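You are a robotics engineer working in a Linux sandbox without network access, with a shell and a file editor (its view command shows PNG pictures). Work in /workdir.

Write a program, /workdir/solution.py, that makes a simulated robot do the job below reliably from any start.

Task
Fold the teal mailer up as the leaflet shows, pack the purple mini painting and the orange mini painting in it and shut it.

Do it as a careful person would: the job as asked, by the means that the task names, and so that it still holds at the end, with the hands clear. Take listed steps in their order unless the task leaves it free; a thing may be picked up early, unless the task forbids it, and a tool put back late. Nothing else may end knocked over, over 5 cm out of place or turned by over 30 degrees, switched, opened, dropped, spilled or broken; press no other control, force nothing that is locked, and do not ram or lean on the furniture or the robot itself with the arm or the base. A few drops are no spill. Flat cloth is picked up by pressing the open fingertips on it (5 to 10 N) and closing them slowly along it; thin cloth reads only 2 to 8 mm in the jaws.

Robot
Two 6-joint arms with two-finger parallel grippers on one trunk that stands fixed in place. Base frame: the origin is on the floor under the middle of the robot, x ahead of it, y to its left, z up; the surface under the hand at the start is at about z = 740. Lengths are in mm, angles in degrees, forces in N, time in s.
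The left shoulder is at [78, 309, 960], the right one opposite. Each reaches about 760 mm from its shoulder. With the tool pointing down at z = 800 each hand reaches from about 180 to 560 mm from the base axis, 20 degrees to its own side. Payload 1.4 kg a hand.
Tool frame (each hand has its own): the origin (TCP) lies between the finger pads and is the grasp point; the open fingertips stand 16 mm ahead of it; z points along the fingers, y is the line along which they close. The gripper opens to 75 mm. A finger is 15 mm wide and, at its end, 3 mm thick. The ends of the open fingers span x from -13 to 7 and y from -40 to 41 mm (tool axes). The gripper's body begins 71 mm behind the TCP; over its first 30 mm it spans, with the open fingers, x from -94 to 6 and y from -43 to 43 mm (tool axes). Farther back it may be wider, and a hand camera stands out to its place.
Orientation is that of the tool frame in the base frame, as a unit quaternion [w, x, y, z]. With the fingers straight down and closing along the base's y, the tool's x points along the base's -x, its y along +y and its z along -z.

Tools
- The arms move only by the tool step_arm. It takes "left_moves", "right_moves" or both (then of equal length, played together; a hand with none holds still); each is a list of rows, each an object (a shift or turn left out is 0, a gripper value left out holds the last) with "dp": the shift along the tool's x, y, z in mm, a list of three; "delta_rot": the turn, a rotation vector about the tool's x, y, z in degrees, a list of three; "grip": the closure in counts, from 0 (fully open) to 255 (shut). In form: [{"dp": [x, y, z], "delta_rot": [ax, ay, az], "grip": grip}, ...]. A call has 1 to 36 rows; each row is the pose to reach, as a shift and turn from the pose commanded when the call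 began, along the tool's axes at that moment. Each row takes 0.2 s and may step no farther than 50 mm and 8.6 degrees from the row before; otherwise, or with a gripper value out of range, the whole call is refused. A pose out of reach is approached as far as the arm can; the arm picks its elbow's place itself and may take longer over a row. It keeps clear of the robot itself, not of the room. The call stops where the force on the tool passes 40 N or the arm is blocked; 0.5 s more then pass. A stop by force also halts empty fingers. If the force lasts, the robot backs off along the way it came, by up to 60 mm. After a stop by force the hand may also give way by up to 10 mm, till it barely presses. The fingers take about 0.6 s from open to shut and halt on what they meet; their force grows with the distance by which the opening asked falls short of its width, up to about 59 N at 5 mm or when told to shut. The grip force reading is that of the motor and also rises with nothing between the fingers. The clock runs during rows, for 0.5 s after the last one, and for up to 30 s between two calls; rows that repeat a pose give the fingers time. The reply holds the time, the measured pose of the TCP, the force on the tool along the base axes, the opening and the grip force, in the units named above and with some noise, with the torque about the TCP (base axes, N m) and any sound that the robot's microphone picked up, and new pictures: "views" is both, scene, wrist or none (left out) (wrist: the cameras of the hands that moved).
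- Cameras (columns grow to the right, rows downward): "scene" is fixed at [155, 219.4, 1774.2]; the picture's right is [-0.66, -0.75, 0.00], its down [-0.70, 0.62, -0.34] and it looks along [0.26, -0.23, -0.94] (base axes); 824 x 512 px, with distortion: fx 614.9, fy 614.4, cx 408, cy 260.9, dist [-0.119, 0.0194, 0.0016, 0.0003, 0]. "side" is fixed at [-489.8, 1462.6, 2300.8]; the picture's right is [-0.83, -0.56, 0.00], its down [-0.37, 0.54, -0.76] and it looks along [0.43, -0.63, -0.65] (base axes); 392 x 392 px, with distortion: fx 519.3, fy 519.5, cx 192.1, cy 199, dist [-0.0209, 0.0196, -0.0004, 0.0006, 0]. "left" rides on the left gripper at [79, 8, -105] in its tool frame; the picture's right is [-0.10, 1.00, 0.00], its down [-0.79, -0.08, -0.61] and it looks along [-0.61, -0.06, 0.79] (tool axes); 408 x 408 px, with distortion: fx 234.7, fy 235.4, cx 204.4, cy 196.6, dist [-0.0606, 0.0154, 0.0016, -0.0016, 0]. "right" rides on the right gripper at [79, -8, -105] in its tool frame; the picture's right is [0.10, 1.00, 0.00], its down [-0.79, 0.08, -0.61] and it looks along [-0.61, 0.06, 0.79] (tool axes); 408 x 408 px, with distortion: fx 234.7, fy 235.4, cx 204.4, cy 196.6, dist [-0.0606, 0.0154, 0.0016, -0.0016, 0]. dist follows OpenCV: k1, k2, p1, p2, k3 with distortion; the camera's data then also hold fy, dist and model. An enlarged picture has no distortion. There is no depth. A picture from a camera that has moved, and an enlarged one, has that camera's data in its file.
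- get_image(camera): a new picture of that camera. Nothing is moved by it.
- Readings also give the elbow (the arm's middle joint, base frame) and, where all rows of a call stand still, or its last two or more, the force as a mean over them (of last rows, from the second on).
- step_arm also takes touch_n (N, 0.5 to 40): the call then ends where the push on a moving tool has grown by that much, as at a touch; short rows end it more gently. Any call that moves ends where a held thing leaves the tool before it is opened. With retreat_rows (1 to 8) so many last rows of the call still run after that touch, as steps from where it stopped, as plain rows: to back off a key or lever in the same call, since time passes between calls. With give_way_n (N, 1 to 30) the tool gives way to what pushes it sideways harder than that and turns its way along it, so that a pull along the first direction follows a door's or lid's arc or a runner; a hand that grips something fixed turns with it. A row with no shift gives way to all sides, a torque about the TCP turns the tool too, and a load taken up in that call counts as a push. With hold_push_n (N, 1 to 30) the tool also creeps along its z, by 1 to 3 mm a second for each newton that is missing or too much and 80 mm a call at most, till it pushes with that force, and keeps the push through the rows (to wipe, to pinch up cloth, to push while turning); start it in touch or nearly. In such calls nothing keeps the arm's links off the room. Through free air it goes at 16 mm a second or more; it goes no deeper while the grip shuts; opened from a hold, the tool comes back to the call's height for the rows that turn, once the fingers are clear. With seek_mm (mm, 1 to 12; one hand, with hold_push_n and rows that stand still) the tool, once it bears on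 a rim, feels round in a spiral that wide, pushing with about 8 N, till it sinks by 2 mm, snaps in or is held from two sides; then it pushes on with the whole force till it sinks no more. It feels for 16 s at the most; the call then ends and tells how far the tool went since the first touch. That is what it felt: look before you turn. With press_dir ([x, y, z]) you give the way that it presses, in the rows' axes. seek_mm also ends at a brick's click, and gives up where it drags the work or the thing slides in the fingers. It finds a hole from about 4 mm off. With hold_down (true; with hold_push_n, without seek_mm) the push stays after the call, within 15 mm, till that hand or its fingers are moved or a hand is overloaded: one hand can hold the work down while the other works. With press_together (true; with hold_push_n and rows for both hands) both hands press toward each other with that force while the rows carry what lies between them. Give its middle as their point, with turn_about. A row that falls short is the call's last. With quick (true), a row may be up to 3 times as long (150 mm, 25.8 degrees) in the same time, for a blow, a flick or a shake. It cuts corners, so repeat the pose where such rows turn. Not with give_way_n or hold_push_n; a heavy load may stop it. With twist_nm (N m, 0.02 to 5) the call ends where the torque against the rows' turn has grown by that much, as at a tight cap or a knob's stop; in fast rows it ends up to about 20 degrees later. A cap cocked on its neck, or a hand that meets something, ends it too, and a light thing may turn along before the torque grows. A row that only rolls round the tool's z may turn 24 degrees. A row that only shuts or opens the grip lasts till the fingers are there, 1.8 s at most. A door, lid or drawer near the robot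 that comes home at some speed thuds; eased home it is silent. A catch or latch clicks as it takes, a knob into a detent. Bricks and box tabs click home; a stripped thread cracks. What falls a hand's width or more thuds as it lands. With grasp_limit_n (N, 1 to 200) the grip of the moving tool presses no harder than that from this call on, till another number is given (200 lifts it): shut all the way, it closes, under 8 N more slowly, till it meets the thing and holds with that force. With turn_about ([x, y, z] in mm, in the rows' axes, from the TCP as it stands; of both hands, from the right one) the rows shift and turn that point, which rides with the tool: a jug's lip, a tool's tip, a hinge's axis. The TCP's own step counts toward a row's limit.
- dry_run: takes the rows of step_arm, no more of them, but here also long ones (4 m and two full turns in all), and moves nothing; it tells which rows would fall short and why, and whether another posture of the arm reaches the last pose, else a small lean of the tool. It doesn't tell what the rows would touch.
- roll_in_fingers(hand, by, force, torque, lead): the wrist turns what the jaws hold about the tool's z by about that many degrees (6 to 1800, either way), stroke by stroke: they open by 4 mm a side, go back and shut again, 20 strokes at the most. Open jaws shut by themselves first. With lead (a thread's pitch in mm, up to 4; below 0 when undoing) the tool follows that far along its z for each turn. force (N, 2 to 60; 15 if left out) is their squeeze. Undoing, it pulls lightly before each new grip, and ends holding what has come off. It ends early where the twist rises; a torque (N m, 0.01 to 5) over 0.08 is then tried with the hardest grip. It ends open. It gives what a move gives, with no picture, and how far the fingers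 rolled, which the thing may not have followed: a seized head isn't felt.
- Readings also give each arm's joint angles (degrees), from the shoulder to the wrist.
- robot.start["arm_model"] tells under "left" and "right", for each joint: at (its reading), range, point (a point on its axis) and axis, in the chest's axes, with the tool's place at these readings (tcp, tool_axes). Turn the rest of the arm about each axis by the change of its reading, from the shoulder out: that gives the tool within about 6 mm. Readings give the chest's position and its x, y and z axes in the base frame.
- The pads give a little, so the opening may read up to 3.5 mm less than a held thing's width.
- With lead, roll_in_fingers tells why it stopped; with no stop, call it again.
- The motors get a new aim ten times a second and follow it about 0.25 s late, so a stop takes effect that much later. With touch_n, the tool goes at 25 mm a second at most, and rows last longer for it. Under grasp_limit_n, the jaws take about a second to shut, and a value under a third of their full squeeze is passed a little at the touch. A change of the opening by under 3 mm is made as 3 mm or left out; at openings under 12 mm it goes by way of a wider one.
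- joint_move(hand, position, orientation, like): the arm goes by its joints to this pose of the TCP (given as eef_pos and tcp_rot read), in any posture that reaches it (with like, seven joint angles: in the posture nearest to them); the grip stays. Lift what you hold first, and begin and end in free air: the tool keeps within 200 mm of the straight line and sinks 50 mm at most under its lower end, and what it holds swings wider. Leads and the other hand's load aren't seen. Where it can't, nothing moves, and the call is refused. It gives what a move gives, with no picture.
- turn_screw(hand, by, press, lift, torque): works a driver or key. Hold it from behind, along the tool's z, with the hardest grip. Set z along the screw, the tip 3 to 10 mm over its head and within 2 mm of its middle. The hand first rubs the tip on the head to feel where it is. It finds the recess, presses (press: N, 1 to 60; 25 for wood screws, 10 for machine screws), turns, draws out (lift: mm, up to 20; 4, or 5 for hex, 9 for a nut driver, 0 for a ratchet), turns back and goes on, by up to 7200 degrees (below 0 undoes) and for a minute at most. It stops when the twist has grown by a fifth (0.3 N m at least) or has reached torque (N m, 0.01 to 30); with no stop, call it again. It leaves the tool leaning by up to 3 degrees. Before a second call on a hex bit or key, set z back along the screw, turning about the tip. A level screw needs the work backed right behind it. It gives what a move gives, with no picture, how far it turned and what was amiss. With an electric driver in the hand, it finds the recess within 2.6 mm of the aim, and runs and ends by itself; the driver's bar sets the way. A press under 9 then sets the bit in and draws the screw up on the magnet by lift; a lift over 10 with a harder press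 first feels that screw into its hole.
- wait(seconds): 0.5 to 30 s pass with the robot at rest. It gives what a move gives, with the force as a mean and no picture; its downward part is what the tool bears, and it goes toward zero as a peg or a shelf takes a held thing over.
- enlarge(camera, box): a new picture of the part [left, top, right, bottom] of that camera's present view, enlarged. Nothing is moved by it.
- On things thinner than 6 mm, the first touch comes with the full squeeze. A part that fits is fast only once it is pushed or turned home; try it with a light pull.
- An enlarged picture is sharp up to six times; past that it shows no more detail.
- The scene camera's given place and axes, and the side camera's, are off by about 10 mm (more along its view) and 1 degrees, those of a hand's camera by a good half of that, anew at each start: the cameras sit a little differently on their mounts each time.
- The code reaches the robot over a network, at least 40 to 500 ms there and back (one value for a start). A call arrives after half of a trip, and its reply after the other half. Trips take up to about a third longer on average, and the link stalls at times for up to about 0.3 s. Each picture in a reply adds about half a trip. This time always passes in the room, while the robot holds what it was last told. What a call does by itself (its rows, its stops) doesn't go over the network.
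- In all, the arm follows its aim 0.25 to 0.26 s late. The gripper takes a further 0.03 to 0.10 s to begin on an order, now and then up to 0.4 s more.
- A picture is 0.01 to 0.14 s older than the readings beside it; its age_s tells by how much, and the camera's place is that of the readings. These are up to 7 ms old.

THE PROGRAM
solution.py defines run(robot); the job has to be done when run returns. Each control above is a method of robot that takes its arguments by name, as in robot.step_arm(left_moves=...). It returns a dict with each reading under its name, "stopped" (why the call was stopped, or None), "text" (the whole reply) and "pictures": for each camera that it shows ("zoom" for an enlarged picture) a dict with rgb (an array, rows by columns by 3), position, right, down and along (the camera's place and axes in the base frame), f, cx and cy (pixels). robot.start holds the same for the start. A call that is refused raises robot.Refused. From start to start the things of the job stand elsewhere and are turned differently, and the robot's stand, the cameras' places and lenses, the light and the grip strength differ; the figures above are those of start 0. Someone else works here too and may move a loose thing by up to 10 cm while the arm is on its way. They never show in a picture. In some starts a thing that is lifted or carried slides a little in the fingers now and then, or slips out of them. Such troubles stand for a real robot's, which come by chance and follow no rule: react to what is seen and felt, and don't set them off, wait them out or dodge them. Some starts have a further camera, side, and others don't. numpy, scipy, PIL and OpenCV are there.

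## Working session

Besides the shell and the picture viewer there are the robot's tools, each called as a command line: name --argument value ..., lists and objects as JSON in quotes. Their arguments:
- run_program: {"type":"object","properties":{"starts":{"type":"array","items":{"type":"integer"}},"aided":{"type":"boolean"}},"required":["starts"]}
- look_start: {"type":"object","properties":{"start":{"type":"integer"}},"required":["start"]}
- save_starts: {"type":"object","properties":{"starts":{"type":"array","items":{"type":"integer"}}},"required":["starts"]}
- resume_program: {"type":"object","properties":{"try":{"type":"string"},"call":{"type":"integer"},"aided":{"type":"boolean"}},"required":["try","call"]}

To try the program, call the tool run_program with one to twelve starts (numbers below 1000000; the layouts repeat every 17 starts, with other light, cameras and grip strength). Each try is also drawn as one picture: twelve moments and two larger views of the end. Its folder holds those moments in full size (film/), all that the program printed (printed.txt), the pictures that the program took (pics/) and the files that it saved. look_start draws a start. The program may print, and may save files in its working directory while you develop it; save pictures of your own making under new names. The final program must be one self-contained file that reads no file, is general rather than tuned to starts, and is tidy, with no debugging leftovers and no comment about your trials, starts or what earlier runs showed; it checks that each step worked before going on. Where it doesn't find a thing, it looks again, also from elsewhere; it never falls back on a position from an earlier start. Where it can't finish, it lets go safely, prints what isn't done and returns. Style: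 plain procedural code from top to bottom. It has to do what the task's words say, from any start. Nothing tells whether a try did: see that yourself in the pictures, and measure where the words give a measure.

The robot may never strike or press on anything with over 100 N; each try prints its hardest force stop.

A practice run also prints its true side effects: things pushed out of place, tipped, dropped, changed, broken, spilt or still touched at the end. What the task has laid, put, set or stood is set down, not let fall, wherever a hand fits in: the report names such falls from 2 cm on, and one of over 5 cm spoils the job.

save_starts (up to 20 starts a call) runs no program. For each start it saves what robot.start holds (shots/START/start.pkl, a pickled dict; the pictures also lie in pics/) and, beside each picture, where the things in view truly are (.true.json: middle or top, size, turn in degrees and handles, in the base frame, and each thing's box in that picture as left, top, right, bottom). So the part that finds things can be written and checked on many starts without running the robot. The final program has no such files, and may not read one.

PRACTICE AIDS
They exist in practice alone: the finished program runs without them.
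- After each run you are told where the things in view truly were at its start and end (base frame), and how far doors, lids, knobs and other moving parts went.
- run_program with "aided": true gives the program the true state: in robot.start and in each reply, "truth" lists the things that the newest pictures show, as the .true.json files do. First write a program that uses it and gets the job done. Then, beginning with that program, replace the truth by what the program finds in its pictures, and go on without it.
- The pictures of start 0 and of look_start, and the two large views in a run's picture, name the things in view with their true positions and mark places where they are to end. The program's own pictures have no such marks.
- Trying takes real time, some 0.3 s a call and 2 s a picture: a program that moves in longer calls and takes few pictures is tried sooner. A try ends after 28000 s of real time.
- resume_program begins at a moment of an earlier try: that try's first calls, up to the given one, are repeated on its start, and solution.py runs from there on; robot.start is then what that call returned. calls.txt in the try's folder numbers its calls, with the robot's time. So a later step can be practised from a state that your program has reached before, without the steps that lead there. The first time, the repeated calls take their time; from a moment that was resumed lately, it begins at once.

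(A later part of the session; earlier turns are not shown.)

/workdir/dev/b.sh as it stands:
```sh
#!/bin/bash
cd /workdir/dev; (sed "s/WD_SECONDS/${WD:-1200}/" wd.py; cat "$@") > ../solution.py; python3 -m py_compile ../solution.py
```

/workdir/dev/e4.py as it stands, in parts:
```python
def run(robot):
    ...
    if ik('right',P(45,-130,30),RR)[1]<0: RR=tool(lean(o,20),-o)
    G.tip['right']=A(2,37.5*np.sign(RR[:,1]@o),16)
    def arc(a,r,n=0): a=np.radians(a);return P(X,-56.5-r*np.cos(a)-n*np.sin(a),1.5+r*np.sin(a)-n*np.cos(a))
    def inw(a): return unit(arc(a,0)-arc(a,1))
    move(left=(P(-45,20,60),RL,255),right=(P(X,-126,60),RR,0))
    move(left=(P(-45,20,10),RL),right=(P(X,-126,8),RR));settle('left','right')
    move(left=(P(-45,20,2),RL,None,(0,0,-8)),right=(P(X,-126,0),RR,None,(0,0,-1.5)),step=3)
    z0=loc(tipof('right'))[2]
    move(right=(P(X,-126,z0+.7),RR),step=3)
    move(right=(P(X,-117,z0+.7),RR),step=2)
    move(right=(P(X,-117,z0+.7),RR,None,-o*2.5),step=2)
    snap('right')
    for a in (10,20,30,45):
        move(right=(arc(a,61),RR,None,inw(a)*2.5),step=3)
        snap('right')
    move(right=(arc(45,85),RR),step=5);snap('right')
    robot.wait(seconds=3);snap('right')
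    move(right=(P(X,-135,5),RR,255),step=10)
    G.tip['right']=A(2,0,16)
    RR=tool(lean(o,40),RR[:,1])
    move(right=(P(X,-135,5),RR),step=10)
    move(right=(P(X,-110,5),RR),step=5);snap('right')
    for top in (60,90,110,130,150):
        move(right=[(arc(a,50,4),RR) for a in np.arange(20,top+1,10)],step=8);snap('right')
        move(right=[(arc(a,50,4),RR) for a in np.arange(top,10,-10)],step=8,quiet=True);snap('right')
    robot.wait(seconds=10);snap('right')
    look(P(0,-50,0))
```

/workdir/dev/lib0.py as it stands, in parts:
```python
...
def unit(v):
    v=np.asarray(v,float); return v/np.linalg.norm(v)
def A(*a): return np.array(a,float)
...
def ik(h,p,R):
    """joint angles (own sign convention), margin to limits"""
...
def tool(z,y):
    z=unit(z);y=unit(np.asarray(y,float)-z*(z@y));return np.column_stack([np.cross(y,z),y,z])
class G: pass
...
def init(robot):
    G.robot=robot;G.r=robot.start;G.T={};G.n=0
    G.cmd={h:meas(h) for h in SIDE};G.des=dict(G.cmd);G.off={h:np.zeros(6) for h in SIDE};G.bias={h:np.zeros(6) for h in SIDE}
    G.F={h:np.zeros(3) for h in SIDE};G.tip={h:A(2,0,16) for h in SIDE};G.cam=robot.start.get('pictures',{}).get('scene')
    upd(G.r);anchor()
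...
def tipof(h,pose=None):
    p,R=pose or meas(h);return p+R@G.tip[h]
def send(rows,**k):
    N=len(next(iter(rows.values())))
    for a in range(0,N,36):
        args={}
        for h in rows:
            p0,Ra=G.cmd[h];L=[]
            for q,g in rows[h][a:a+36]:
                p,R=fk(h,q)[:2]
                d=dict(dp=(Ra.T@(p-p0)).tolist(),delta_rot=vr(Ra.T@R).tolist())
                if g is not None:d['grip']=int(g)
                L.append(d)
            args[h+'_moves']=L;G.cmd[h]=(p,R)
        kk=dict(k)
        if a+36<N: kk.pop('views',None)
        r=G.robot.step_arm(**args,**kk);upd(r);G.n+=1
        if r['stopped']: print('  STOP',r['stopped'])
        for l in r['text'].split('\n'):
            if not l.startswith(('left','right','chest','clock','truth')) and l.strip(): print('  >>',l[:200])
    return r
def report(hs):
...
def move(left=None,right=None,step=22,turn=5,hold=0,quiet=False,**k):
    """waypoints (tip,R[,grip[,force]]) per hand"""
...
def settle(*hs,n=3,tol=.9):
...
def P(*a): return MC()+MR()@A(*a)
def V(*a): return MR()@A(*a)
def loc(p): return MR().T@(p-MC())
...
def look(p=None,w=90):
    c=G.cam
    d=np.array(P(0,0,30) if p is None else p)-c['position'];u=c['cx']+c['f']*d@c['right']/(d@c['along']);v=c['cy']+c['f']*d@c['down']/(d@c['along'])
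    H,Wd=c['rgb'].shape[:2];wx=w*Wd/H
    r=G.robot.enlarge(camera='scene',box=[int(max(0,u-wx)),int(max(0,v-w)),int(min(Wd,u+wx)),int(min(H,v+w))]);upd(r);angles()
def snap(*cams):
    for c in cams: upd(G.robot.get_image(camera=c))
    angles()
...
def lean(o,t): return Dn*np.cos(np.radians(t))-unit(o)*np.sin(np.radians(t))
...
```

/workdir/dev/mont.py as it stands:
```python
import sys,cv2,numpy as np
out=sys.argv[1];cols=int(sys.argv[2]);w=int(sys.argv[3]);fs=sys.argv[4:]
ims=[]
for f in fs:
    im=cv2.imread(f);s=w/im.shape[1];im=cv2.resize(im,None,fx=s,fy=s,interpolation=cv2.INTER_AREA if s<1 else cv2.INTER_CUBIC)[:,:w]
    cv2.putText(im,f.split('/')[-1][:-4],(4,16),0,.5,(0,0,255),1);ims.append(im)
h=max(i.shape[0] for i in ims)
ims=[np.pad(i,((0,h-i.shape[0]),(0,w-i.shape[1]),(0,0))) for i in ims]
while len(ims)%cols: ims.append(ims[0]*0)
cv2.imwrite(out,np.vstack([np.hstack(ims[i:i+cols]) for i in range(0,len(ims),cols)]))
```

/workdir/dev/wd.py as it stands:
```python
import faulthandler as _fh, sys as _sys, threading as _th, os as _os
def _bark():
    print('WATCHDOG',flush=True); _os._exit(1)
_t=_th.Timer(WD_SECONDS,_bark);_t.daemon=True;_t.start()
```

run_program --starts '[0]' --aided true

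```text
start 0: the program ran to its end; ended at 95 s after 49 calls; force stops 0; side effects: gift box is still touched; picture: runs/010_start0/film.png
truly, at the start (base frame, mm): teal mailer middle [412.0, 61.0, 741.0], turned -79.0 degrees; purple mini painting middle [296.0, -256.0, 749.0], turned 50.0 degrees; teal mailer inside top [416.0, 62.0, 743.0], turned -79.0 degrees; orange mini painting middle [457.0, -276.0, 749.0], turned -26.0 degrees; teal mailer right inner wall middle [448.0, -125.0, 741.0], turned to 0.0 degrees (shut 90.0, open 0.0); teal mailer right front ear middle [348.0, -64.0, 741.0], turned to -0.0 degrees (shut 90.0, open 0.0); teal mailer right wall top middle [442.0, -91.0, 741.0], turned to 0.0 degrees (shut 90.0, open 0.0); teal mailer right outer wall middle [435.0, -57.0, 741.0], turned to -0.0 degrees (shut 90.0, open 0.0); teal mailer left inner wall middle [376.0, 246.0, 741.0], turned to 0.0 degrees (shut 90.0, open 0.0); teal mailer right back ear middle [518.0, -30.0, 741.0], turned to 0.0 degrees (shut 90.0, open 0.0); teal mailer front wall middle [326.0, 44.0, 741.0], turned to 0.0 degrees (shut 90.0, open 0.0); teal mailer left wall top middle [382.0, 213.0, 741.0], turned to 0.0 degrees (shut 90.0, open 0.0); teal mailer left outer wall middle [389.0, 179.0, 741.0], turned to -0.0 degrees (shut 90.0, open 0.0); teal mailer back wall middle [498.0, 78.0, 741.0], turned to -0.0 degrees (shut 90.0, open 0.0); teal mailer left back ear middle [476.0, 185.0, 741.0], turned to 0.0 degrees (shut 90.0, open 0.0); teal mailer right lid wing middle [603.0, -4.0, 741.0], turned to 0.0 degrees (shut 90.0, open 0.0)
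truly, at the end (base frame, mm): teal mailer middle [413.0, 60.0, 741.0], turned -79.0 degrees; purple mini painting middle [296.0, -256.0, 749.0], turned 50.0 degrees; teal mailer inside top [417.0, 61.0, 743.0], turned -79.0 degrees; orange mini painting middle [457.0, -276.0, 749.0], turned -26.0 degrees; teal mailer front wall middle [327.0, 43.0, 742.0], turned to 0.2 degrees (shut 90.0, open 0.0); teal mailer left outer wall middle [389.0, 178.0, 742.0], turned to 0.0 degrees (shut 90.0, open 0.0); teal mailer left back ear middle [476.0, 185.0, 742.0], turned to 0.0 degrees (shut 90.0, open 0.0); teal mailer right front ear middle [350.0, -65.0, 742.0], turned to 0.0 degrees (shut 90.0, open 0.0); teal mailer back wall middle [499.0, 78.0, 741.0], turned to 0.0 degrees (shut 90.0, open 0.0); teal mailer left wall top middle [382.0, 212.0, 742.0], turned to -0.0 degrees (shut 90.0, open 0.0); teal mailer left front ear middle [306.0, 151.0, 742.0], turned to -0.0 degrees (shut 90.0, open 0.0); teal mailer left inner wall middle [375.0, 246.0, 742.0], turned to -0.0 degrees (shut 90.0, open 0.0); teal mailer right outer wall middle [437.0, -57.0, 741.0], turned to -0.0 degrees (shut 90.0, open 0.0); teal mailer left lid wing middle [564.0, 193.0, 741.0], turned to 0.0 degrees (shut 90.0, open 0.0); teal mailer lid middle [584.0, 95.0, 741.0], turned to -0.0 degrees (shut 90.0, open 0.0); teal mailer right wall top middle [443.0, -91.0, 741.0], turned to 0.0 degrees (shut 90.0, open 0.0)
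truly, parts that move: teal mailer right inner wall turns from 90 (shut) to 0 (open) degrees: 0 at the start, 0 to 0 on the way, 0 at the end; teal mailer right front ear turns from 90 (shut) to 0 (open) degrees: -0 at the start, -0 to -0 on the way, 0 at the end; teal mailer right wall top turns from 90 (shut) to 0 (open) degrees: 0 at the start, 0 to 0 on the way, 0 at the end; teal mailer right outer wall turns from 90 (shut) to 0 (open) degrees: -0 at the start, -0 to -0 on the way, -0 at the end; teal mailer left inner wall turns from 90 (shut) to 0 (open) degrees: 0 at the start, 0 to 0 on the way, -0 at the end; teal mailer right back ear turns from 90 (shut) to 0 (open) degrees: 0 at the start, 0 to 0 on the way, 0 at the end; teal mailer front wall turns from 90 (shut) to 0 (open) degrees: 0 at the start, 0 to 0.8 on the way, 0.2 at the end; teal mailer left wall top turns from 90 (shut) to 0 (open) degrees: 0 at the start, 0 to 0 on the way, -0 at the end
t5 l [-45.6  19.8  58.3] e[-0.6 -0.2 -1.7] F[ 0.1 -0.1  0.1] o0 r [  31.8 -127.3   59.1] e[ 1.8 -1.3 -0.9] F[-0.1 -0.1  0.5] o75
t6 l [-45.9  18.    9.4] e[-0.9 -2.  -0.6] F[0.  0.1 0.1] o0 r [  31.1 -127.4    8.3] e[ 1.1 -1.4  0.3] F[-0.   0.4 -1.1] o75
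t9 l [-44.9  20.   10. ] e[ 0.1  0.  -0. ] F[-0.   0.1  0.1] o0 r [  30.3 -125.1    8.3] e[0.3 0.9 0.3] F[-0.2  0.  -0.1] o75
t11 l [-48.8  20.4   1.5] e[-3.8  0.4 -0.5] F[ 0.7  0.5 -6.9] o0 r [  31.9 -127.3    2.2] e[ 1.9 -1.3  2.2] F[-0.1  0.4 -2.6] o75
t12 r [  32.7 -127.5    3.5] e[ 2.7 -1.5  0.5] F[-0.3  0.2 -0.4] o75
t14 r [  31.3 -121.7    2.4] e[ 1.3 -4.7 -0.5] F[ 0.2  0.8 -1.4] o75
t15 r [  31.8 -117.2    3.3] e[ 1.8 -0.2  0.3] F[-0.3  2.6 -0.4] o75
   box [412.0, 61.0, 741.0] -79.0 0 
t17 r [  29.5 -109.7   14.8] e[-0.5  6.9  2.7] F[-0.4  1.3  0.6] o75
   box [413.0, 61.0, 741.0] -79.0 0 FW=1
t19 r [  25.2 -104.1   21.6] e[-4.8  9.8 -0.8] F[ 0.4 -0.1  2.1] o75
   box [413.0, 61.0, 741.0] -79.0 0 FW=1
t21 r [  26.3 -100.1   30.2] e[-3.7  9.2 -1.8] F[ 0.4 -0.5  2.1] o75
   box [413.0, 61.0, 741.0] -79.0 0 FW=1
t23 r [ 29.  -91.9  41.6] e[-1.   7.8 -3. ] F[-0.  -0.5  1.3] o75
   box [413.0, 61.0, 741.0] -79.0 0 FW=1
t25 r [  31.8 -116.1   60. ] e[ 1.8  0.5 -1.6] F[-0.2 -0.5  1.2] o75
   box [413.0, 61.0, 741.0] -79.0 0 FW=1
   box [413.0, 61.0, 741.0] -79.0 0 FW=1
t31 r [  31.6 -134.6    4.7] e[ 1.6  0.4 -0.3] F[-0.4  0.1 -0.4] o0
t33 r [  31.7 -129.     6.1] e[1.7 6.  1.1] F[-3.5 -6.1 12.6] o0
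t35 r [  30.1 -103.3    6.2] e[0.1 6.7 1.2] F[-3.3 -4.6 11. ] o0
   box [413.0, 61.0, 741.0] -79.0 0 
t38 r [ 29.2 -74.   41.3] e[-0.8 11.  -1.5] F[-3.2 -5.6 11.8] o0
   box [413.0, 61.0, 741.0] -79.0 0 
   box [413.0, 61.0, 741.0] -79.0 0 
t45 r [ 29.  -50.6  50.5] e[-1.   9.9 -1. ] F[-2.8 -3.8  9.6] o0
   box [413.0, 61.0, 741.0] -79.0 0 
   box [413.0, 61.0, 741.0] -79.0 0 
t54 r [ 27.8 -31.6  47.2] e[-2.2 11.6 -2.6] F[-2.6 -4.  10. ] o0
   box [413.0, 60.0, 741.0] -79.0 0 
   box [413.0, 60.0, 741.0] -79.0 0 
t64 r [ 30.3 -18.5  38.4] e[ 0.3  8.9 -4. ] F[-2.8 -2.9  9.3] o0
   box [413.0, 60.0, 741.0] -79.0 0 
   box [413.0, 60.0, 741.0] -79.0 0 
t77 r [30.6 -6.9 25.6] e[ 0.6  8.3 -4.4] F[-2.8 -2.2  8.6] o0
   box [413.0, 60.0, 741.0] -79.0 0 
   box [413.0, 60.0, 741.0] -79.0 0 
   box [413.0, 60.0, 741.0] -79.0 0 
   box [413.0, 60.0, 741.0] -79.0 0
```

```bash
cd /workdir; ls runs/010_start0/film runs/010_start0/pics | tr '\n' ' '; sed -n 18,26p runs/010_start0/calls.txt; cd runs/010_start0;  python3 ../../dev/mont.py ../../pics/m.png 3 520 $(ls pics/0[0-9][0-9]_right.png | sed -n '2,3p;8p') film/04* film/05* pics/*zoom.png
```

```text
runs/010_start0/film: 00_0s.png 01_6s.png 02_17s.png 03_23s.png 04_29s.png 05_41s.png 06_49s.png 07_64s.png 08_70s.png 09_77s.png 10_94s.png 11_95s.png  runs/010_start0/pics: 000_left.json 000_left.png 000_right.json 000_right.png 000_scene.json 000_scene.png 000_side.json 000_side.png 012_right.json 012_right.png 014_right.json 014_right.png 017_right.json 017_right.png 019_right.json 019_right.png 022_right.json 022_right.png 024_right.json 024_right.png 027_right.json 027_right.png 032_right.json 032_right.png 034_right.json 034_right.png 037_right.json 037_right.png 039_right.json 039_right.png 042_right.json 042_right.png 044_right.json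 044_right.png 047_right.json 047_right.png 050_right.json 050_right.png 053_right.json 053_right.png 056_right.json 056_right.png 059_right.json 059_right.png 062_right.json 062_right.png 063_zoom.json 063_zoom.png 18 23.1 s get_image
19 24.9 s step_arm
20 25.2 s get_image
21 29.0 s wait
22 29.3 s get_image
23 31.3 s step_arm
24 33.0 s step_arm
25 34.7 s step_arm
26 35.0 s get_image
```

View /workdir/pics/m.png

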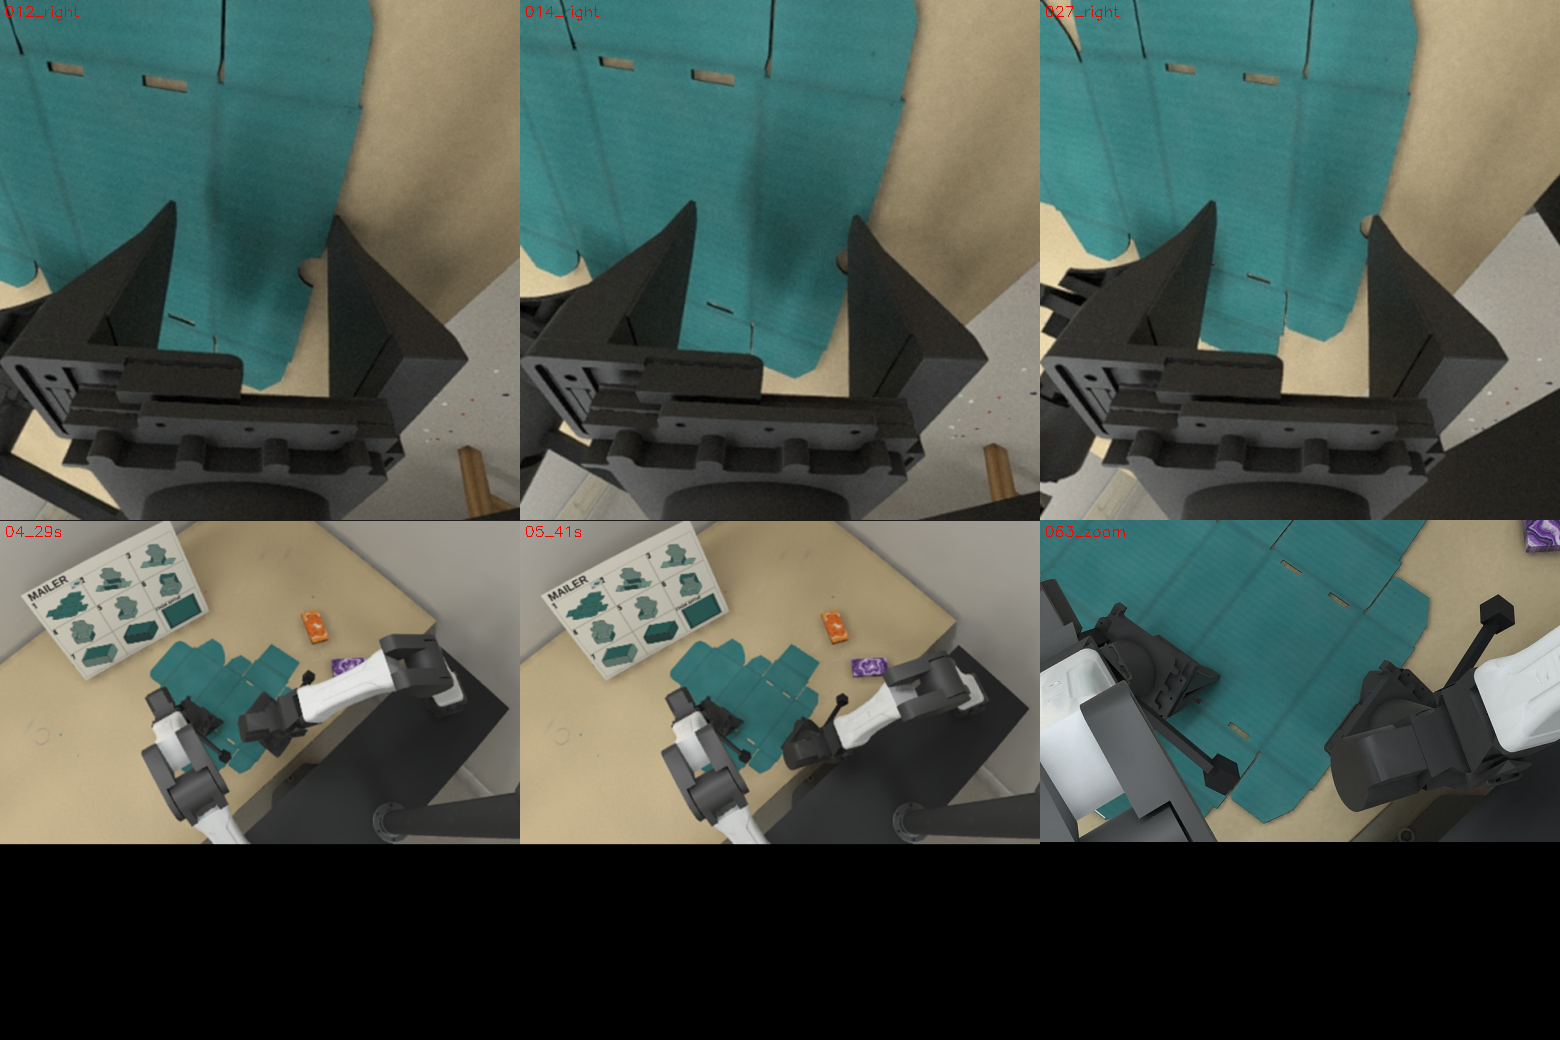

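```bash
cd /workdir/dev; python3 - <<'E'
s=open('lib0.py').read()
s=s.replace("if not l.startswith(('left','right','chest','clock','truth')) and l.strip():","if not l.startswith(('left_','right_','chest','clock','truth')) and 'joints allow' not in l and l.strip():")
open('lib0.py','w').write(s)
s=open('e4.py').read()
s=s.replace("""    move(right=(P(X,-126,z0+.7),RR),step=3)
    move(right=(P(X,-117,z0+.7),RR),step=2)
    move(right=(P(X,-117,z0+.7),RR,None,-o*2.5),step=2)
""","""    move(right=(P(X,-124,z0-.5),RR,None,-o*1),step=3)
    move(right=(P(X,-119,z0-.5),RR,None,-o*2.5),step=2)
    move(right=(P(X,-119,z0+1),RR,None,-o*3),step=2)
    move(right=(P(X,-118,z0+4),RR,None,-o*3),step=1)
""").replace("lean(o,40)","lean(o,27)").replace("arc(a,61),RR,None,inw(a)*2.5","arc(a,62),RR,None,inw(a)*3")
open('e4.py','w').write(s)
E
./b.sh lib0.py e4.py
```

```text
(no output)
```

run_program --starts '[0]' --aided true

```text
start 0: the program ran to its end; ended at 96 s after 50 calls; force stops 0; side effects: gift box is still touched; picture: runs/011_start0/film.png
truly, at the start (base frame, mm): teal mailer middle [412.0, 61.0, 741.0], turned -79.0 degrees; purple mini painting middle [296.0, -256.0, 749.0], turned 50.0 degrees; teal mailer inside top [416.0, 62.0, 743.0], turned -79.0 degrees; orange mini painting middle [457.0, -276.0, 749.0], turned -26.0 degrees; teal mailer right inner wall middle [448.0, -125.0, 741.0], turned to 0.0 degrees (shut 90.0, open 0.0); teal mailer right front ear middle [348.0, -64.0, 741.0], turned to -0.0 degrees (shut 90.0, open 0.0); teal mailer right wall top middle [442.0, -91.0, 741.0], turned to 0.0 degrees (shut 90.0, open 0.0); teal mailer right outer wall middle [435.0, -57.0, 741.0], turned to -0.0 degrees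 (shut 90.0, open 0.0); teal mailer left inner wall middle [376.0, 246.0, 741.0], turned to 0.0 degrees (shut 90.0, open 0.0); teal mailer right back ear middle [518.0, -30.0, 741.0], turned to 0.0 degrees (shut 90.0, open 0.0); teal mailer front wall middle [326.0, 44.0, 741.0], turned to 0.0 degrees (shut 90.0, open 0.0); teal mailer left wall top middle [382.0, 213.0, 741.0], turned to 0.0 degrees (shut 90.0, open 0.0); teal mailer left outer wall middle [389.0, 179.0, 741.0], turned to -0.0 degrees (shut 90.0, open 0.0); teal mailer back wall middle [498.0, 78.0, 741.0], turned to -0.0 degrees (shut 90.0, open 0.0); teal mailer left back ear middle [476.0, 185.0, 741.0], turned to 0.0 degrees (shut 90.0, open 0.0); teal mailer right lid wing middle [603.0, -4.0, 741.0], turned to 0.0 degrees (shut 90.0, open 0.0)
truly, at the end (base frame, mm): teal mailer middle [413.0, 60.0, 741.0], turned -79.0 degrees; purple mini painting middle [296.0, -256.0, 749.0], turned 50.0 degrees; teal mailer inside top [417.0, 61.0, 743.0], turned -79.0 degrees; orange mini painting middle [457.0, -276.0, 749.0], turned -26.0 degrees; teal mailer front wall middle [327.0, 43.0, 742.0], turned to 0.2 degrees (shut 90.0, open 0.0); teal mailer left outer wall middle [389.0, 178.0, 742.0], turned to 0.0 degrees (shut 90.0, open 0.0); teal mailer left back ear middle [476.0, 185.0, 742.0], turned to 0.0 degrees (shut 90.0, open 0.0); teal mailer right front ear middle [349.0, -65.0, 742.0], turned to -0.0 degrees (shut 90.0, open 0.0); teal mailer back wall middle [499.0, 78.0, 741.0], turned to 0.0 degrees (shut 90.0, open 0.0); teal mailer left wall top middle [382.0, 212.0, 742.0], turned to -0.0 degrees (shut 90.0, open 0.0); teal mailer left front ear middle [306.0, 151.0, 742.0],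 turned to -0.0 degrees (shut 90.0, open 0.0); teal mailer left inner wall middle [375.0, 246.0, 742.0], turned to -0.0 degrees (shut 90.0, open 0.0); teal mailer right outer wall middle [436.0, -57.0, 742.0], turned to 0.0 degrees (shut 90.0, open 0.0); teal mailer left lid wing middle [564.0, 193.0, 741.0], turned to 0.0 degrees (shut 90.0, open 0.0); teal mailer lid middle [584.0, 95.0, 741.0], turned to -0.0 degrees (shut 90.0, open 0.0); teal mailer right wall top middle [443.0, -91.0, 742.0], turned to -0.0 degrees (shut 90.0, open 0.0)
truly, parts that move: teal mailer right inner wall turns from 90 (shut) to 0 (open) degrees: 0 at the start, 0 to 0 on the way, 0 at the end; teal mailer right front ear turns from 90 (shut) to 0 (open) degrees: -0 at the start, -0 to -0 on the way, -0 at the end; teal mailer right wall top turns from 90 (shut) to 0 (open) degrees: 0 at the start, 0 to 0 on the way, -0 at the end; teal mailer right outer wall turns from 90 (shut) to 0 (open) degrees: -0 at the start, -0 to -0 on the way, 0 at the end; teal mailer left inner wall turns from 90 (shut) to 0 (open) degrees: 0 at the start, 0 to 0 on the way, -0 at the end; teal mailer right back ear turns from 90 (shut) to 0 (open) degrees: 0 at the start, 0 to 0 on the way, 0 at the end; teal mailer front wall turns from 90 (shut) to 0 (open) degrees: 0 at the start, 0 to 1 on the way, 0.2 at the end; teal mailer left wall top turns from 90 (shut) to 0 (open) degrees: 0 at the start, 0 to 0 on the way, -0 at the end
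t5 l [-45.1  19.3  58.5] e[-0.1 -0.7 -1.5] F[-0.2  0.1  0.4] o0 r [  32.6 -127.5   59.2] e[ 2.6 -1.5 -0.8] F[-0.2 -0.1  0.4] o75
t6 l [-45.5  17.9  10. ] e[-0.5 -2.1 -0. ] F[-0.2  0.2  0.5] o0 r [  31.1 -127.5    8. ] e[ 1.1 -1.5  0. ] F[-0.1  0.5 -1.3] o75
t9 l [-44.4  20.2  10.1] e[0.6 0.2 0.1] F[-0.1  0.   0. ] o0 r [  29.7 -125.5    7.6] e[-0.3  0.5 -0.4] F[ 0.1 -0.3  0.2] o75
t11 l [-49.   16.9   1.2] e[-4.  -3.1 -0.8] F[ 0.2  0.3 -6.5] o0 r [  31.5 -126.8    1.9] e[ 1.5 -0.8  1.9] F[-0.2  0.1 -1.8] o75
t12 r [  31.6 -124.7    2.9] e[ 1.6 -0.7  1.6] F[-0.1  1.1 -0.5] o75
t14 r [  29.3 -117.5    2.6] e[-0.7  1.5  1.3] F[0.1 2.  0.4] o75
t15 r [  29.1 -117.     3.6] e[-0.9  2.   0.8] F[0.1 2.4 0.6] o75
t16 r [  29.2 -116.6    4.8] e[-0.8  1.4 -1. ] F[0.2 2.4 0.6] o75
   box [412.0, 61.0, 741.0] -79.0 0 FW=1
t18 r [  30.1 -114.4    8.1] e[ 0.1  3.1 -4.2] F[0.1 1.3 2.1] o75
   box [412.0, 61.0, 741.0] -79.0 0 FW=1
t20 r [  22.4 -100.    24.3] e[-7.6 14.8  1.6] F[0.4 0.  1.4] o75
   box [412.0, 61.0, 741.0] -79.0 0 FW=1
t22 r [ 24.5 -96.2  32.7] e[-5.5 14.   0.2] F[ 0.3 -0.5  1.8] o75
   box [412.0, 61.0, 741.0] -79.0 0 FW=1
t24 r [ 27.8 -90.6  40.7] e[-2.2  9.7 -4.6] F[ 0.4 -1.2  2.7] o75
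   box [412.0, 61.0, 741.0] -79.0 0 FW=1
t26 r [  31.  -115.1   59.4] e[ 1.   1.5 -2.2] F[-0.1 -0.9  1.4] o75
   box [412.0, 61.0, 741.0] -79.0 0 FW=1
   box [412.0, 61.0, 741.0] -79.0 0 FW=1
t32 r [  30.  -133.6    3.8] e[-0.   1.4 -1.2] F[-0.1 -0.3  0.2] o0
t34 r [  30.  -134.9    4.1] e[-0.   0.1 -0.9] F[ 0.2 -0.9  1.3] o0
t36 r [  31.  -119.6    2.6] e[ 1.  -9.6 -2.4] F[ 0.6  2.6 -2.2] o0
   box [412.0, 61.0, 741.0] -79.0 0 
t39 r [ 28.  -85.5  39.7] e[-2.  -0.5 -3.1] F[ 0.5 -1.   1.9] o0
   box [413.0, 61.0, 741.0] -79.0 0 
   box [413.0, 61.0, 741.0] -79.0 0 
t46 r [ 30.3 -60.6  50.4] e[ 0.3 -0.1 -1.1] F[ 0.3 -0.8  0.8] o0
   box [413.0, 61.0, 741.0] -79.0 0 
   box [413.0, 61.0, 741.0] -79.0 0 
t55 r [ 30.1 -42.9  48.3] e[ 0.1  0.2 -1.6] F[ 0.3 -0.7  0.2] o0
   box [413.0, 61.0, 741.0] -79.0 0 
   box [413.0, 61.0, 741.0] -79.0 0 
t65 r [ 30.  -27.4  40.9] e[ 0.   0.  -1.5] F[ 0.3 -0.8  0.8] o0
   box [413.0, 60.0, 741.0] -79.0 0 
   box [413.0, 60.0, 741.0] -79.0 0 
t78 r [ 31.  -14.9  29.5] e[ 1.   0.3 -0.5] F[-0.  -0.6  0.6] o0
   box [413.0, 60.0, 741.0] -79.0 0 
   box [413.0, 60.0, 741.0] -79.0 0 
   box [413.0, 60.0, 741.0] -79.0 0 
   box [413.0, 60.0, 741.0] -79.0 0
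```

```bash
cd /workdir/runs/011_start0; python3 - <<'E'
import cv2,glob,numpy as np
fs=sorted(glob.glob('pics/0*_right.png'))[1:5];print(fs)
cv2.imwrite('../../pics/m.png',np.hstack([cv2.resize(cv2.imread(f)[40:280,180:340],None,fx=2.5,fy=2.5,interpolation=cv2.INTER_CUBIC) for f in fs]))
E
```

```text
['pics/013_right.png', 'pics/016_right.png', 'pics/018_right.png', 'pics/020_right.png']
```

View /workdir/pics/m.png

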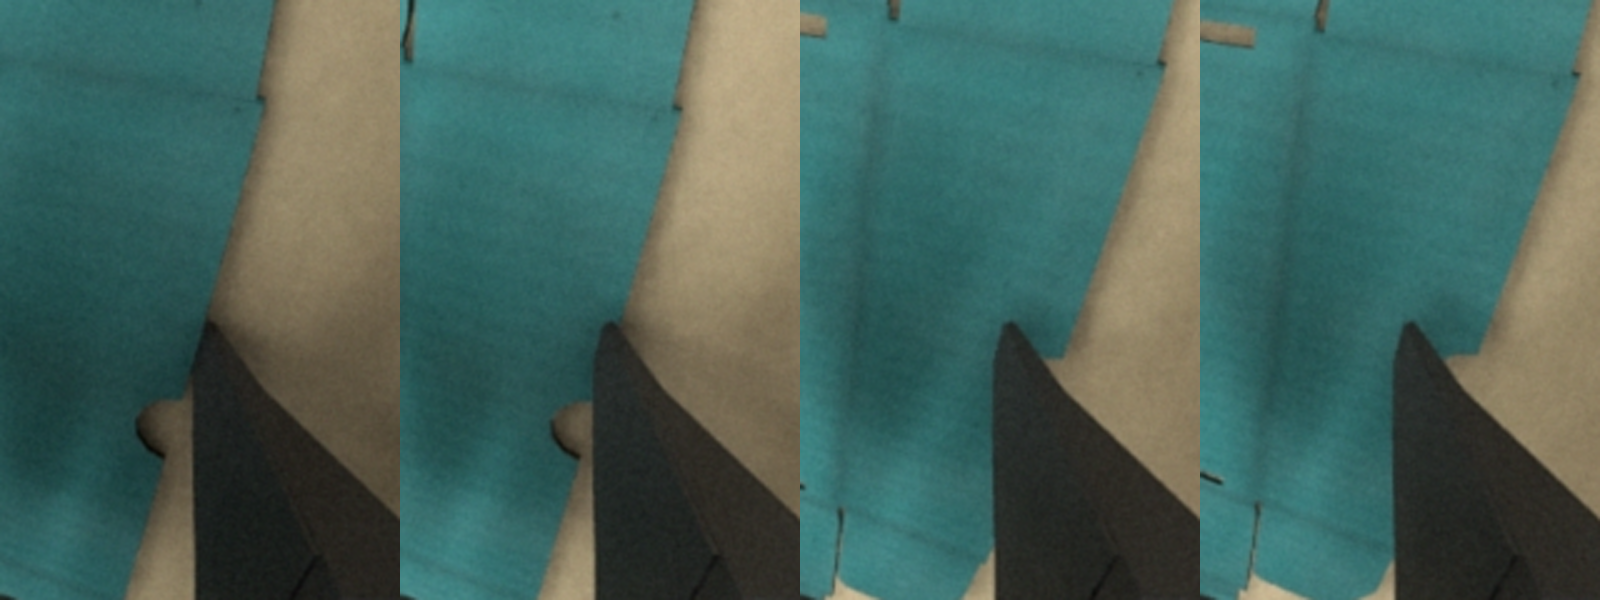

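```bash
cd /workdir/dev; cat > e4.py <<'E'
def run(robot):
    init(robot)
    RL=tool(lean(V(-1,0,0),35),V(0,1,0))
    o=V(0,-1,0);X=35
    RR=tool(lean(o,20),o)
    if ik('right',P(45,-130,30),RR)[1]<0: RR=tool(lean(o,20),-o)
    G.tip['right']=A(2,37.5*np.sign(RR[:,1]@o),16);G.tip['left']=A(7,0,16)
    def arc(a,r,n=0): a=np.radians(a);return P(X,-56.5-r*np.cos(a)-n*np.sin(a),1.5+r*np.sin(a)-n*np.cos(a))
    def inw(a): return unit(arc(a,0)-arc(a,1))
    H=P(-45,-5,0)
    move(left=(H+A(0,0,60),RL,0),right=(P(X,-126,60),RR,0))
    move(left=(H+A(0,0,10),RL),right=(P(X,-126,8),RR));settle('left','right')
    move(left=(H+A(0,0,2),RL,None,(0,0,-2)),right=(P(X,-126,0),RR,None,(0,0,-1.5)),step=3)
    move(left=(H+A(0,0,2),RL,None,(0,0,-14)+o*2))
    z0=loc(tipof('right'))[2]
    move(right=(P(X,-124,z0-.5),RR,None,-o*1),step=3)
    move(right=(P(X,-119,z0-1),RR,None,-o*2.5),step=2)
    move(right=(P(X,-118,z0-1),RR,None,-o*7),step=2)
    snap('right')
    for z in (2,4,7,10):
        move(right=(P(X,-118,z0+z),RR,None,-o*7),step=1)
        snap('right')
    for a in (15,25,35,45):
        move(right=(arc(a,62),RR,None,inw(a)*7),step=3)
        snap('right')
    move(right=(arc(45,62),RR));move(right=(arc(45,85),RR),step=5);snap('right')
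    robot.wait(seconds=3);snap('right')
    move(right=(P(X,-135,5),RR,255),step=10)
    G.tip['right']=A(2,0,16)
    RR=tool(lean(o,27),RR[:,1])
    move(right=(P(X,-135,5),RR),step=10)
    move(right=(P(X,-110,5),RR),step=5);snap('right')
    if G.T['front wall']['now']<8: return
    for top in (60,90,110,130,150):
        move(right=[(arc(a,50,4),RR) for a in np.arange(20,top+1,10)],step=8);snap('right')
        move(right=[(arc(a,50,4),RR) for a in np.arange(top,10,-10)],step=8,quiet=True);snap('right')
    robot.wait(seconds=10);snap('right')
    look(P(0,-50,0))
E
./b.sh lib0.py e4.py
```

```text
(no output)
```

run_program --starts '[0]' --aided true

```text
start 0: the program ran to its end; ended at 41 s after 36 calls; force stops 0; side effects: gift box is still touched; picture: runs/012_start0/film.png
truly, at the start (base frame, mm): teal mailer middle [412.0, 61.0, 741.0], turned -79.0 degrees; purple mini painting middle [296.0, -256.0, 749.0], turned 50.0 degrees; teal mailer inside top [416.0, 62.0, 743.0], turned -79.0 degrees; orange mini painting middle [457.0, -276.0, 749.0], turned -26.0 degrees; teal mailer right inner wall middle [448.0, -125.0, 741.0], turned to 0.0 degrees (shut 90.0, open 0.0); teal mailer right front ear middle [348.0, -64.0, 741.0], turned to -0.0 degrees (shut 90.0, open 0.0); teal mailer right wall top middle [442.0, -91.0, 741.0], turned to 0.0 degrees (shut 90.0, open 0.0); teal mailer right outer wall middle [435.0, -57.0, 741.0], turned to -0.0 degrees (shut 90.0, open 0.0); teal mailer left inner wall middle [376.0, 246.0, 741.0], turned to 0.0 degrees (shut 90.0, open 0.0); teal mailer right back ear middle [518.0, -30.0, 741.0], turned to 0.0 degrees (shut 90.0, open 0.0); teal mailer front wall middle [326.0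, 44.0, 741.0], turned to 0.0 degrees (shut 90.0, open 0.0); teal mailer left wall top middle [382.0, 213.0, 741.0], turned to 0.0 degrees (shut 90.0, open 0.0); teal mailer left outer wall middle [389.0, 179.0, 741.0], turned to -0.0 degrees (shut 90.0, open 0.0); teal mailer back wall middle [498.0, 78.0, 741.0], turned to -0.0 degrees (shut 90.0, open 0.0); teal mailer left back ear middle [476.0, 185.0, 741.0], turned to 0.0 degrees (shut 90.0, open 0.0); teal mailer right lid wing middle [603.0, -4.0, 741.0], turned to 0.0 degrees (shut 90.0, open 0.0)
truly, at the end (base frame, mm): teal mailer middle [418.0, 39.0, 741.0], turned -79.0 degrees; purple mini painting middle [296.0, -256.0, 749.0], turned 50.0 degrees; teal mailer inside top [422.0, 40.0, 743.0], turned -79.0 degrees; orange mini painting middle [457.0, -276.0, 749.0], turned -26.0 degrees; teal mailer left outer wall middle [395.0, 157.0, 742.0], turned to 0.0 degrees (shut 90.0, open 0.0); teal mailer front wall middle [332.0, 22.0, 742.0], turned to 0.0 degrees (shut 90.0, open 0.0); teal mailer left front ear middle [312.0, 130.0, 742.0], turned to 0.0 degrees (shut 90.0, open 0.0); teal mailer left wall top middle [388.0, 191.0, 742.0], turned to -0.0 degrees (shut 90.0, open 0.0); teal mailer left back ear middle [482.0, 164.0, 742.0], turned to 0.0 degrees (shut 90.0, open 0.0); teal mailer back wall middle [505.0, 57.0, 742.0], turned to 0.0 degrees (shut 90.0, open 0.0); teal mailer left inner wall middle [381.0, 225.0, 742.0], turned to -0.0 degrees (shut 90.0, open 0.0); teal mailer right front ear middle [355.0, -86.0, 742.0], turned to 0.0 degrees (shut 90.0, open 0.0); teal mailer right outer wall middle [442.0, -78.0, 742.0], turned to 0.0 degrees (shut 90.0, open 0.0); teal mailer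 left lid wing middle [570.0, 172.0, 742.0], turned to 0.0 degrees (shut 90.0, open 0.0); teal mailer lid middle [589.0, 74.0, 742.0], turned to -0.0 degrees (shut 90.0, open 0.0); teal mailer right back ear middle [525.0, -51.0, 742.0], turned to 0.0 degrees (shut 90.0, open 0.0)
truly, parts that move: teal mailer right inner wall turns from 90 (shut) to 0 (open) degrees: 0 at the start, 0 to 0 on the way, 0 at the end; teal mailer right front ear turns from 90 (shut) to 0 (open) degrees: -0 at the start, -0 to -0 on the way, 0 at the end; teal mailer right wall top turns from 90 (shut) to 0 (open) degrees: 0 at the start, 0 to 0 on the way, 0 at the end; teal mailer right outer wall turns from 90 (shut) to 0 (open) degrees: -0 at the start, -0 to -0 on the way, 0 at the end; teal mailer left inner wall turns from 90 (shut) to 0 (open) degrees: 0 at the start, 0 to 0 on the way, -0 at the end; teal mailer right back ear turns from 90 (shut) to 0 (open) degrees: 0 at the start, 0 to 0 on the way, 0 at the end; teal mailer front wall turns from 90 (shut) to 0 (open) degrees: 0 at the start, 0 to 0 on the way, 0 at the end; teal mailer left wall top turns from 90 (shut) to 0 (open) degrees: 0 at the start, 0 to 0 on the way, -0 at the end
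t by 8.0 mm and 2.0 degrees)
t15 r [  59.6 -134.5    2.3] e[ 24.6 -16.5   1. ] F[-1.9  8.9 -0.7] o75
   box [413.0, 60.0, 741.0] -79.0 0 
  >> right hand out of reach, approached as far as the arm can: row 1 (row 1: the arm would meet the other arm; short by 8.0 mm and 1.0 degrees)
t17 r [  59.6 -134.5    2.3] e[ 24.6 -16.5  -2. ] F[-1.9  8.5  0.4] o75
   box [413.0, 60.0, 741.0] -79.0 0 
t18 r [  59.5 -134.4    2.3] e[ 24.5 -16.4  -4. ] F[-1.9  8.3  1.1] o75
   box [413.0, 60.0, 741.0] -79.0 0 
  >> right hand out of reach, approached as far as the arm can: row 3 (row 3: the arm would meet the other arm; short by 4.0 mm and 0.0 degrees)
t20 r [  59.5 -134.4    2.3] e[ 24.5 -16.4  -7. ] F[-1.9  7.9  2.2] o75
   box [413.0, 60.0, 741.0] -79.0 0 
t22 r [  59.5 -134.4    2.4] e[ 24.5 -16.4  -9.9] F[-1.9  7.5  3.3] o75
   box [413.0, 60.0, 741.0] -79.0 0 
  >> right hand out of reach, approached as far as the arm can: row 2 (row 2: the arm would meet the other arm; short by 3.0 mm and 1.0 degrees)
t23 r [  59.5 -134.4    2.4] e[ 24.5 -18.  -15.1] F[-1.5  6.6  3.2] o75
   box [413.0, 60.0, 741.0] -79.0 0 
  >> right hand out of reach, approached as far as the arm can: row 3 (row 3: the arm would meet the other arm; short by 3.0 mm and 1.0 degrees)
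t25 r [  59.5 -134.4    2.4] e[ 24.5 -21.7 -25.3] F[-1.   5.2  5.3] o75
   box [413.0, 60.0, 741.0] -79.0 0 
  >> right hand out of reach, approached as far as the arm can: row 3 (row 3: the arm would meet the other arm; short by 3.0 mm and 1.0 degrees)
t26 r [  59.5 -134.4    2.4] e[ 24.5 -27.1 -34.7] F[-0.2  3.8  6.9] o75
   box [413.0, 60.0, 741.0] -79.0 0 
t28 r [  59.5 -134.4    2.4] e[ 24.5 -34.1 -42.9] F[0.7 2.4 8. ] o75
   box [413.0, 60.0, 741.0] -79.0 0 
t30 r [  59.1 -135.     2.9] e[ 24.1 -34.7 -42.4] F[ 0.3 -2.2 13.4] o75
t32 r [  58.6 -137.9    4.2] e[ 23.6 -21.3 -57.4] F[-0.7 -5.6 19.4] o75
   box [411.0, 56.0, 741.0] -79.0 0 
   box [411.0, 56.0, 741.0] -79.0 0 
  >> right hand out of reach, approached as far as the arm can: row 2 (row 2: the arm would meet the robot's body; short by 10.0 mm and 0.0 degrees)
t38 r [ -18.5 -170.8   -4.6] e[-53.5 -35.8  -9.6] F[  7.4   7.3 -12.8] o0
  >> right hand out of reach, approached as far as the arm can: row 2 (row 2: the arm would meet the robot's body; short by 6.0 mm and 1.0 degrees)
t39 r [ -29.8 -147.8   11.9] e[-64.8 -12.8   6.9] F[ 4.4  8.2 -3.2] o0
t41 r [ -31.7 -119.5    9.4] e[-66.7  -9.5   4.4] F[ 5.   7.1 -1.8] o0
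   box [418.0, 39.0, 741.0] -79.0 0
```

```bash
cd /workdir/dev; python3 - <<'E'
s=open('e4.py').read()
s=s.replace("RL=tool(lean(V(-1,0,0),35),V(0,1,0))","RL=tool(lean(V(-1,.35,0),45),V(-1,0,0))").replace("G.tip['left']=A(7,0,16)","G.tip['left']=A(2,0,16)").replace("H=P(-45,-5,0)","H=P(-45,-20,0)").replace("(H+A(0,0,60),RL,0)","(H+A(0,0,60),RL,255)").replace("X=35","X=30").replace("(0,0,-14)+o*2","(0,0,-12)+o*1")
open('e4.py','w').write(s)
s=open('lib0.py').read()
s=s.replace("print('  >>',l[:200])","print('  >>',l[:200])\n        if 'out of reach' in r['text']: raise RuntimeError('short')")
open('lib0.py','w').write(s)
E
./b.sh lib0.py e4.py
```

```text
(no output)
```

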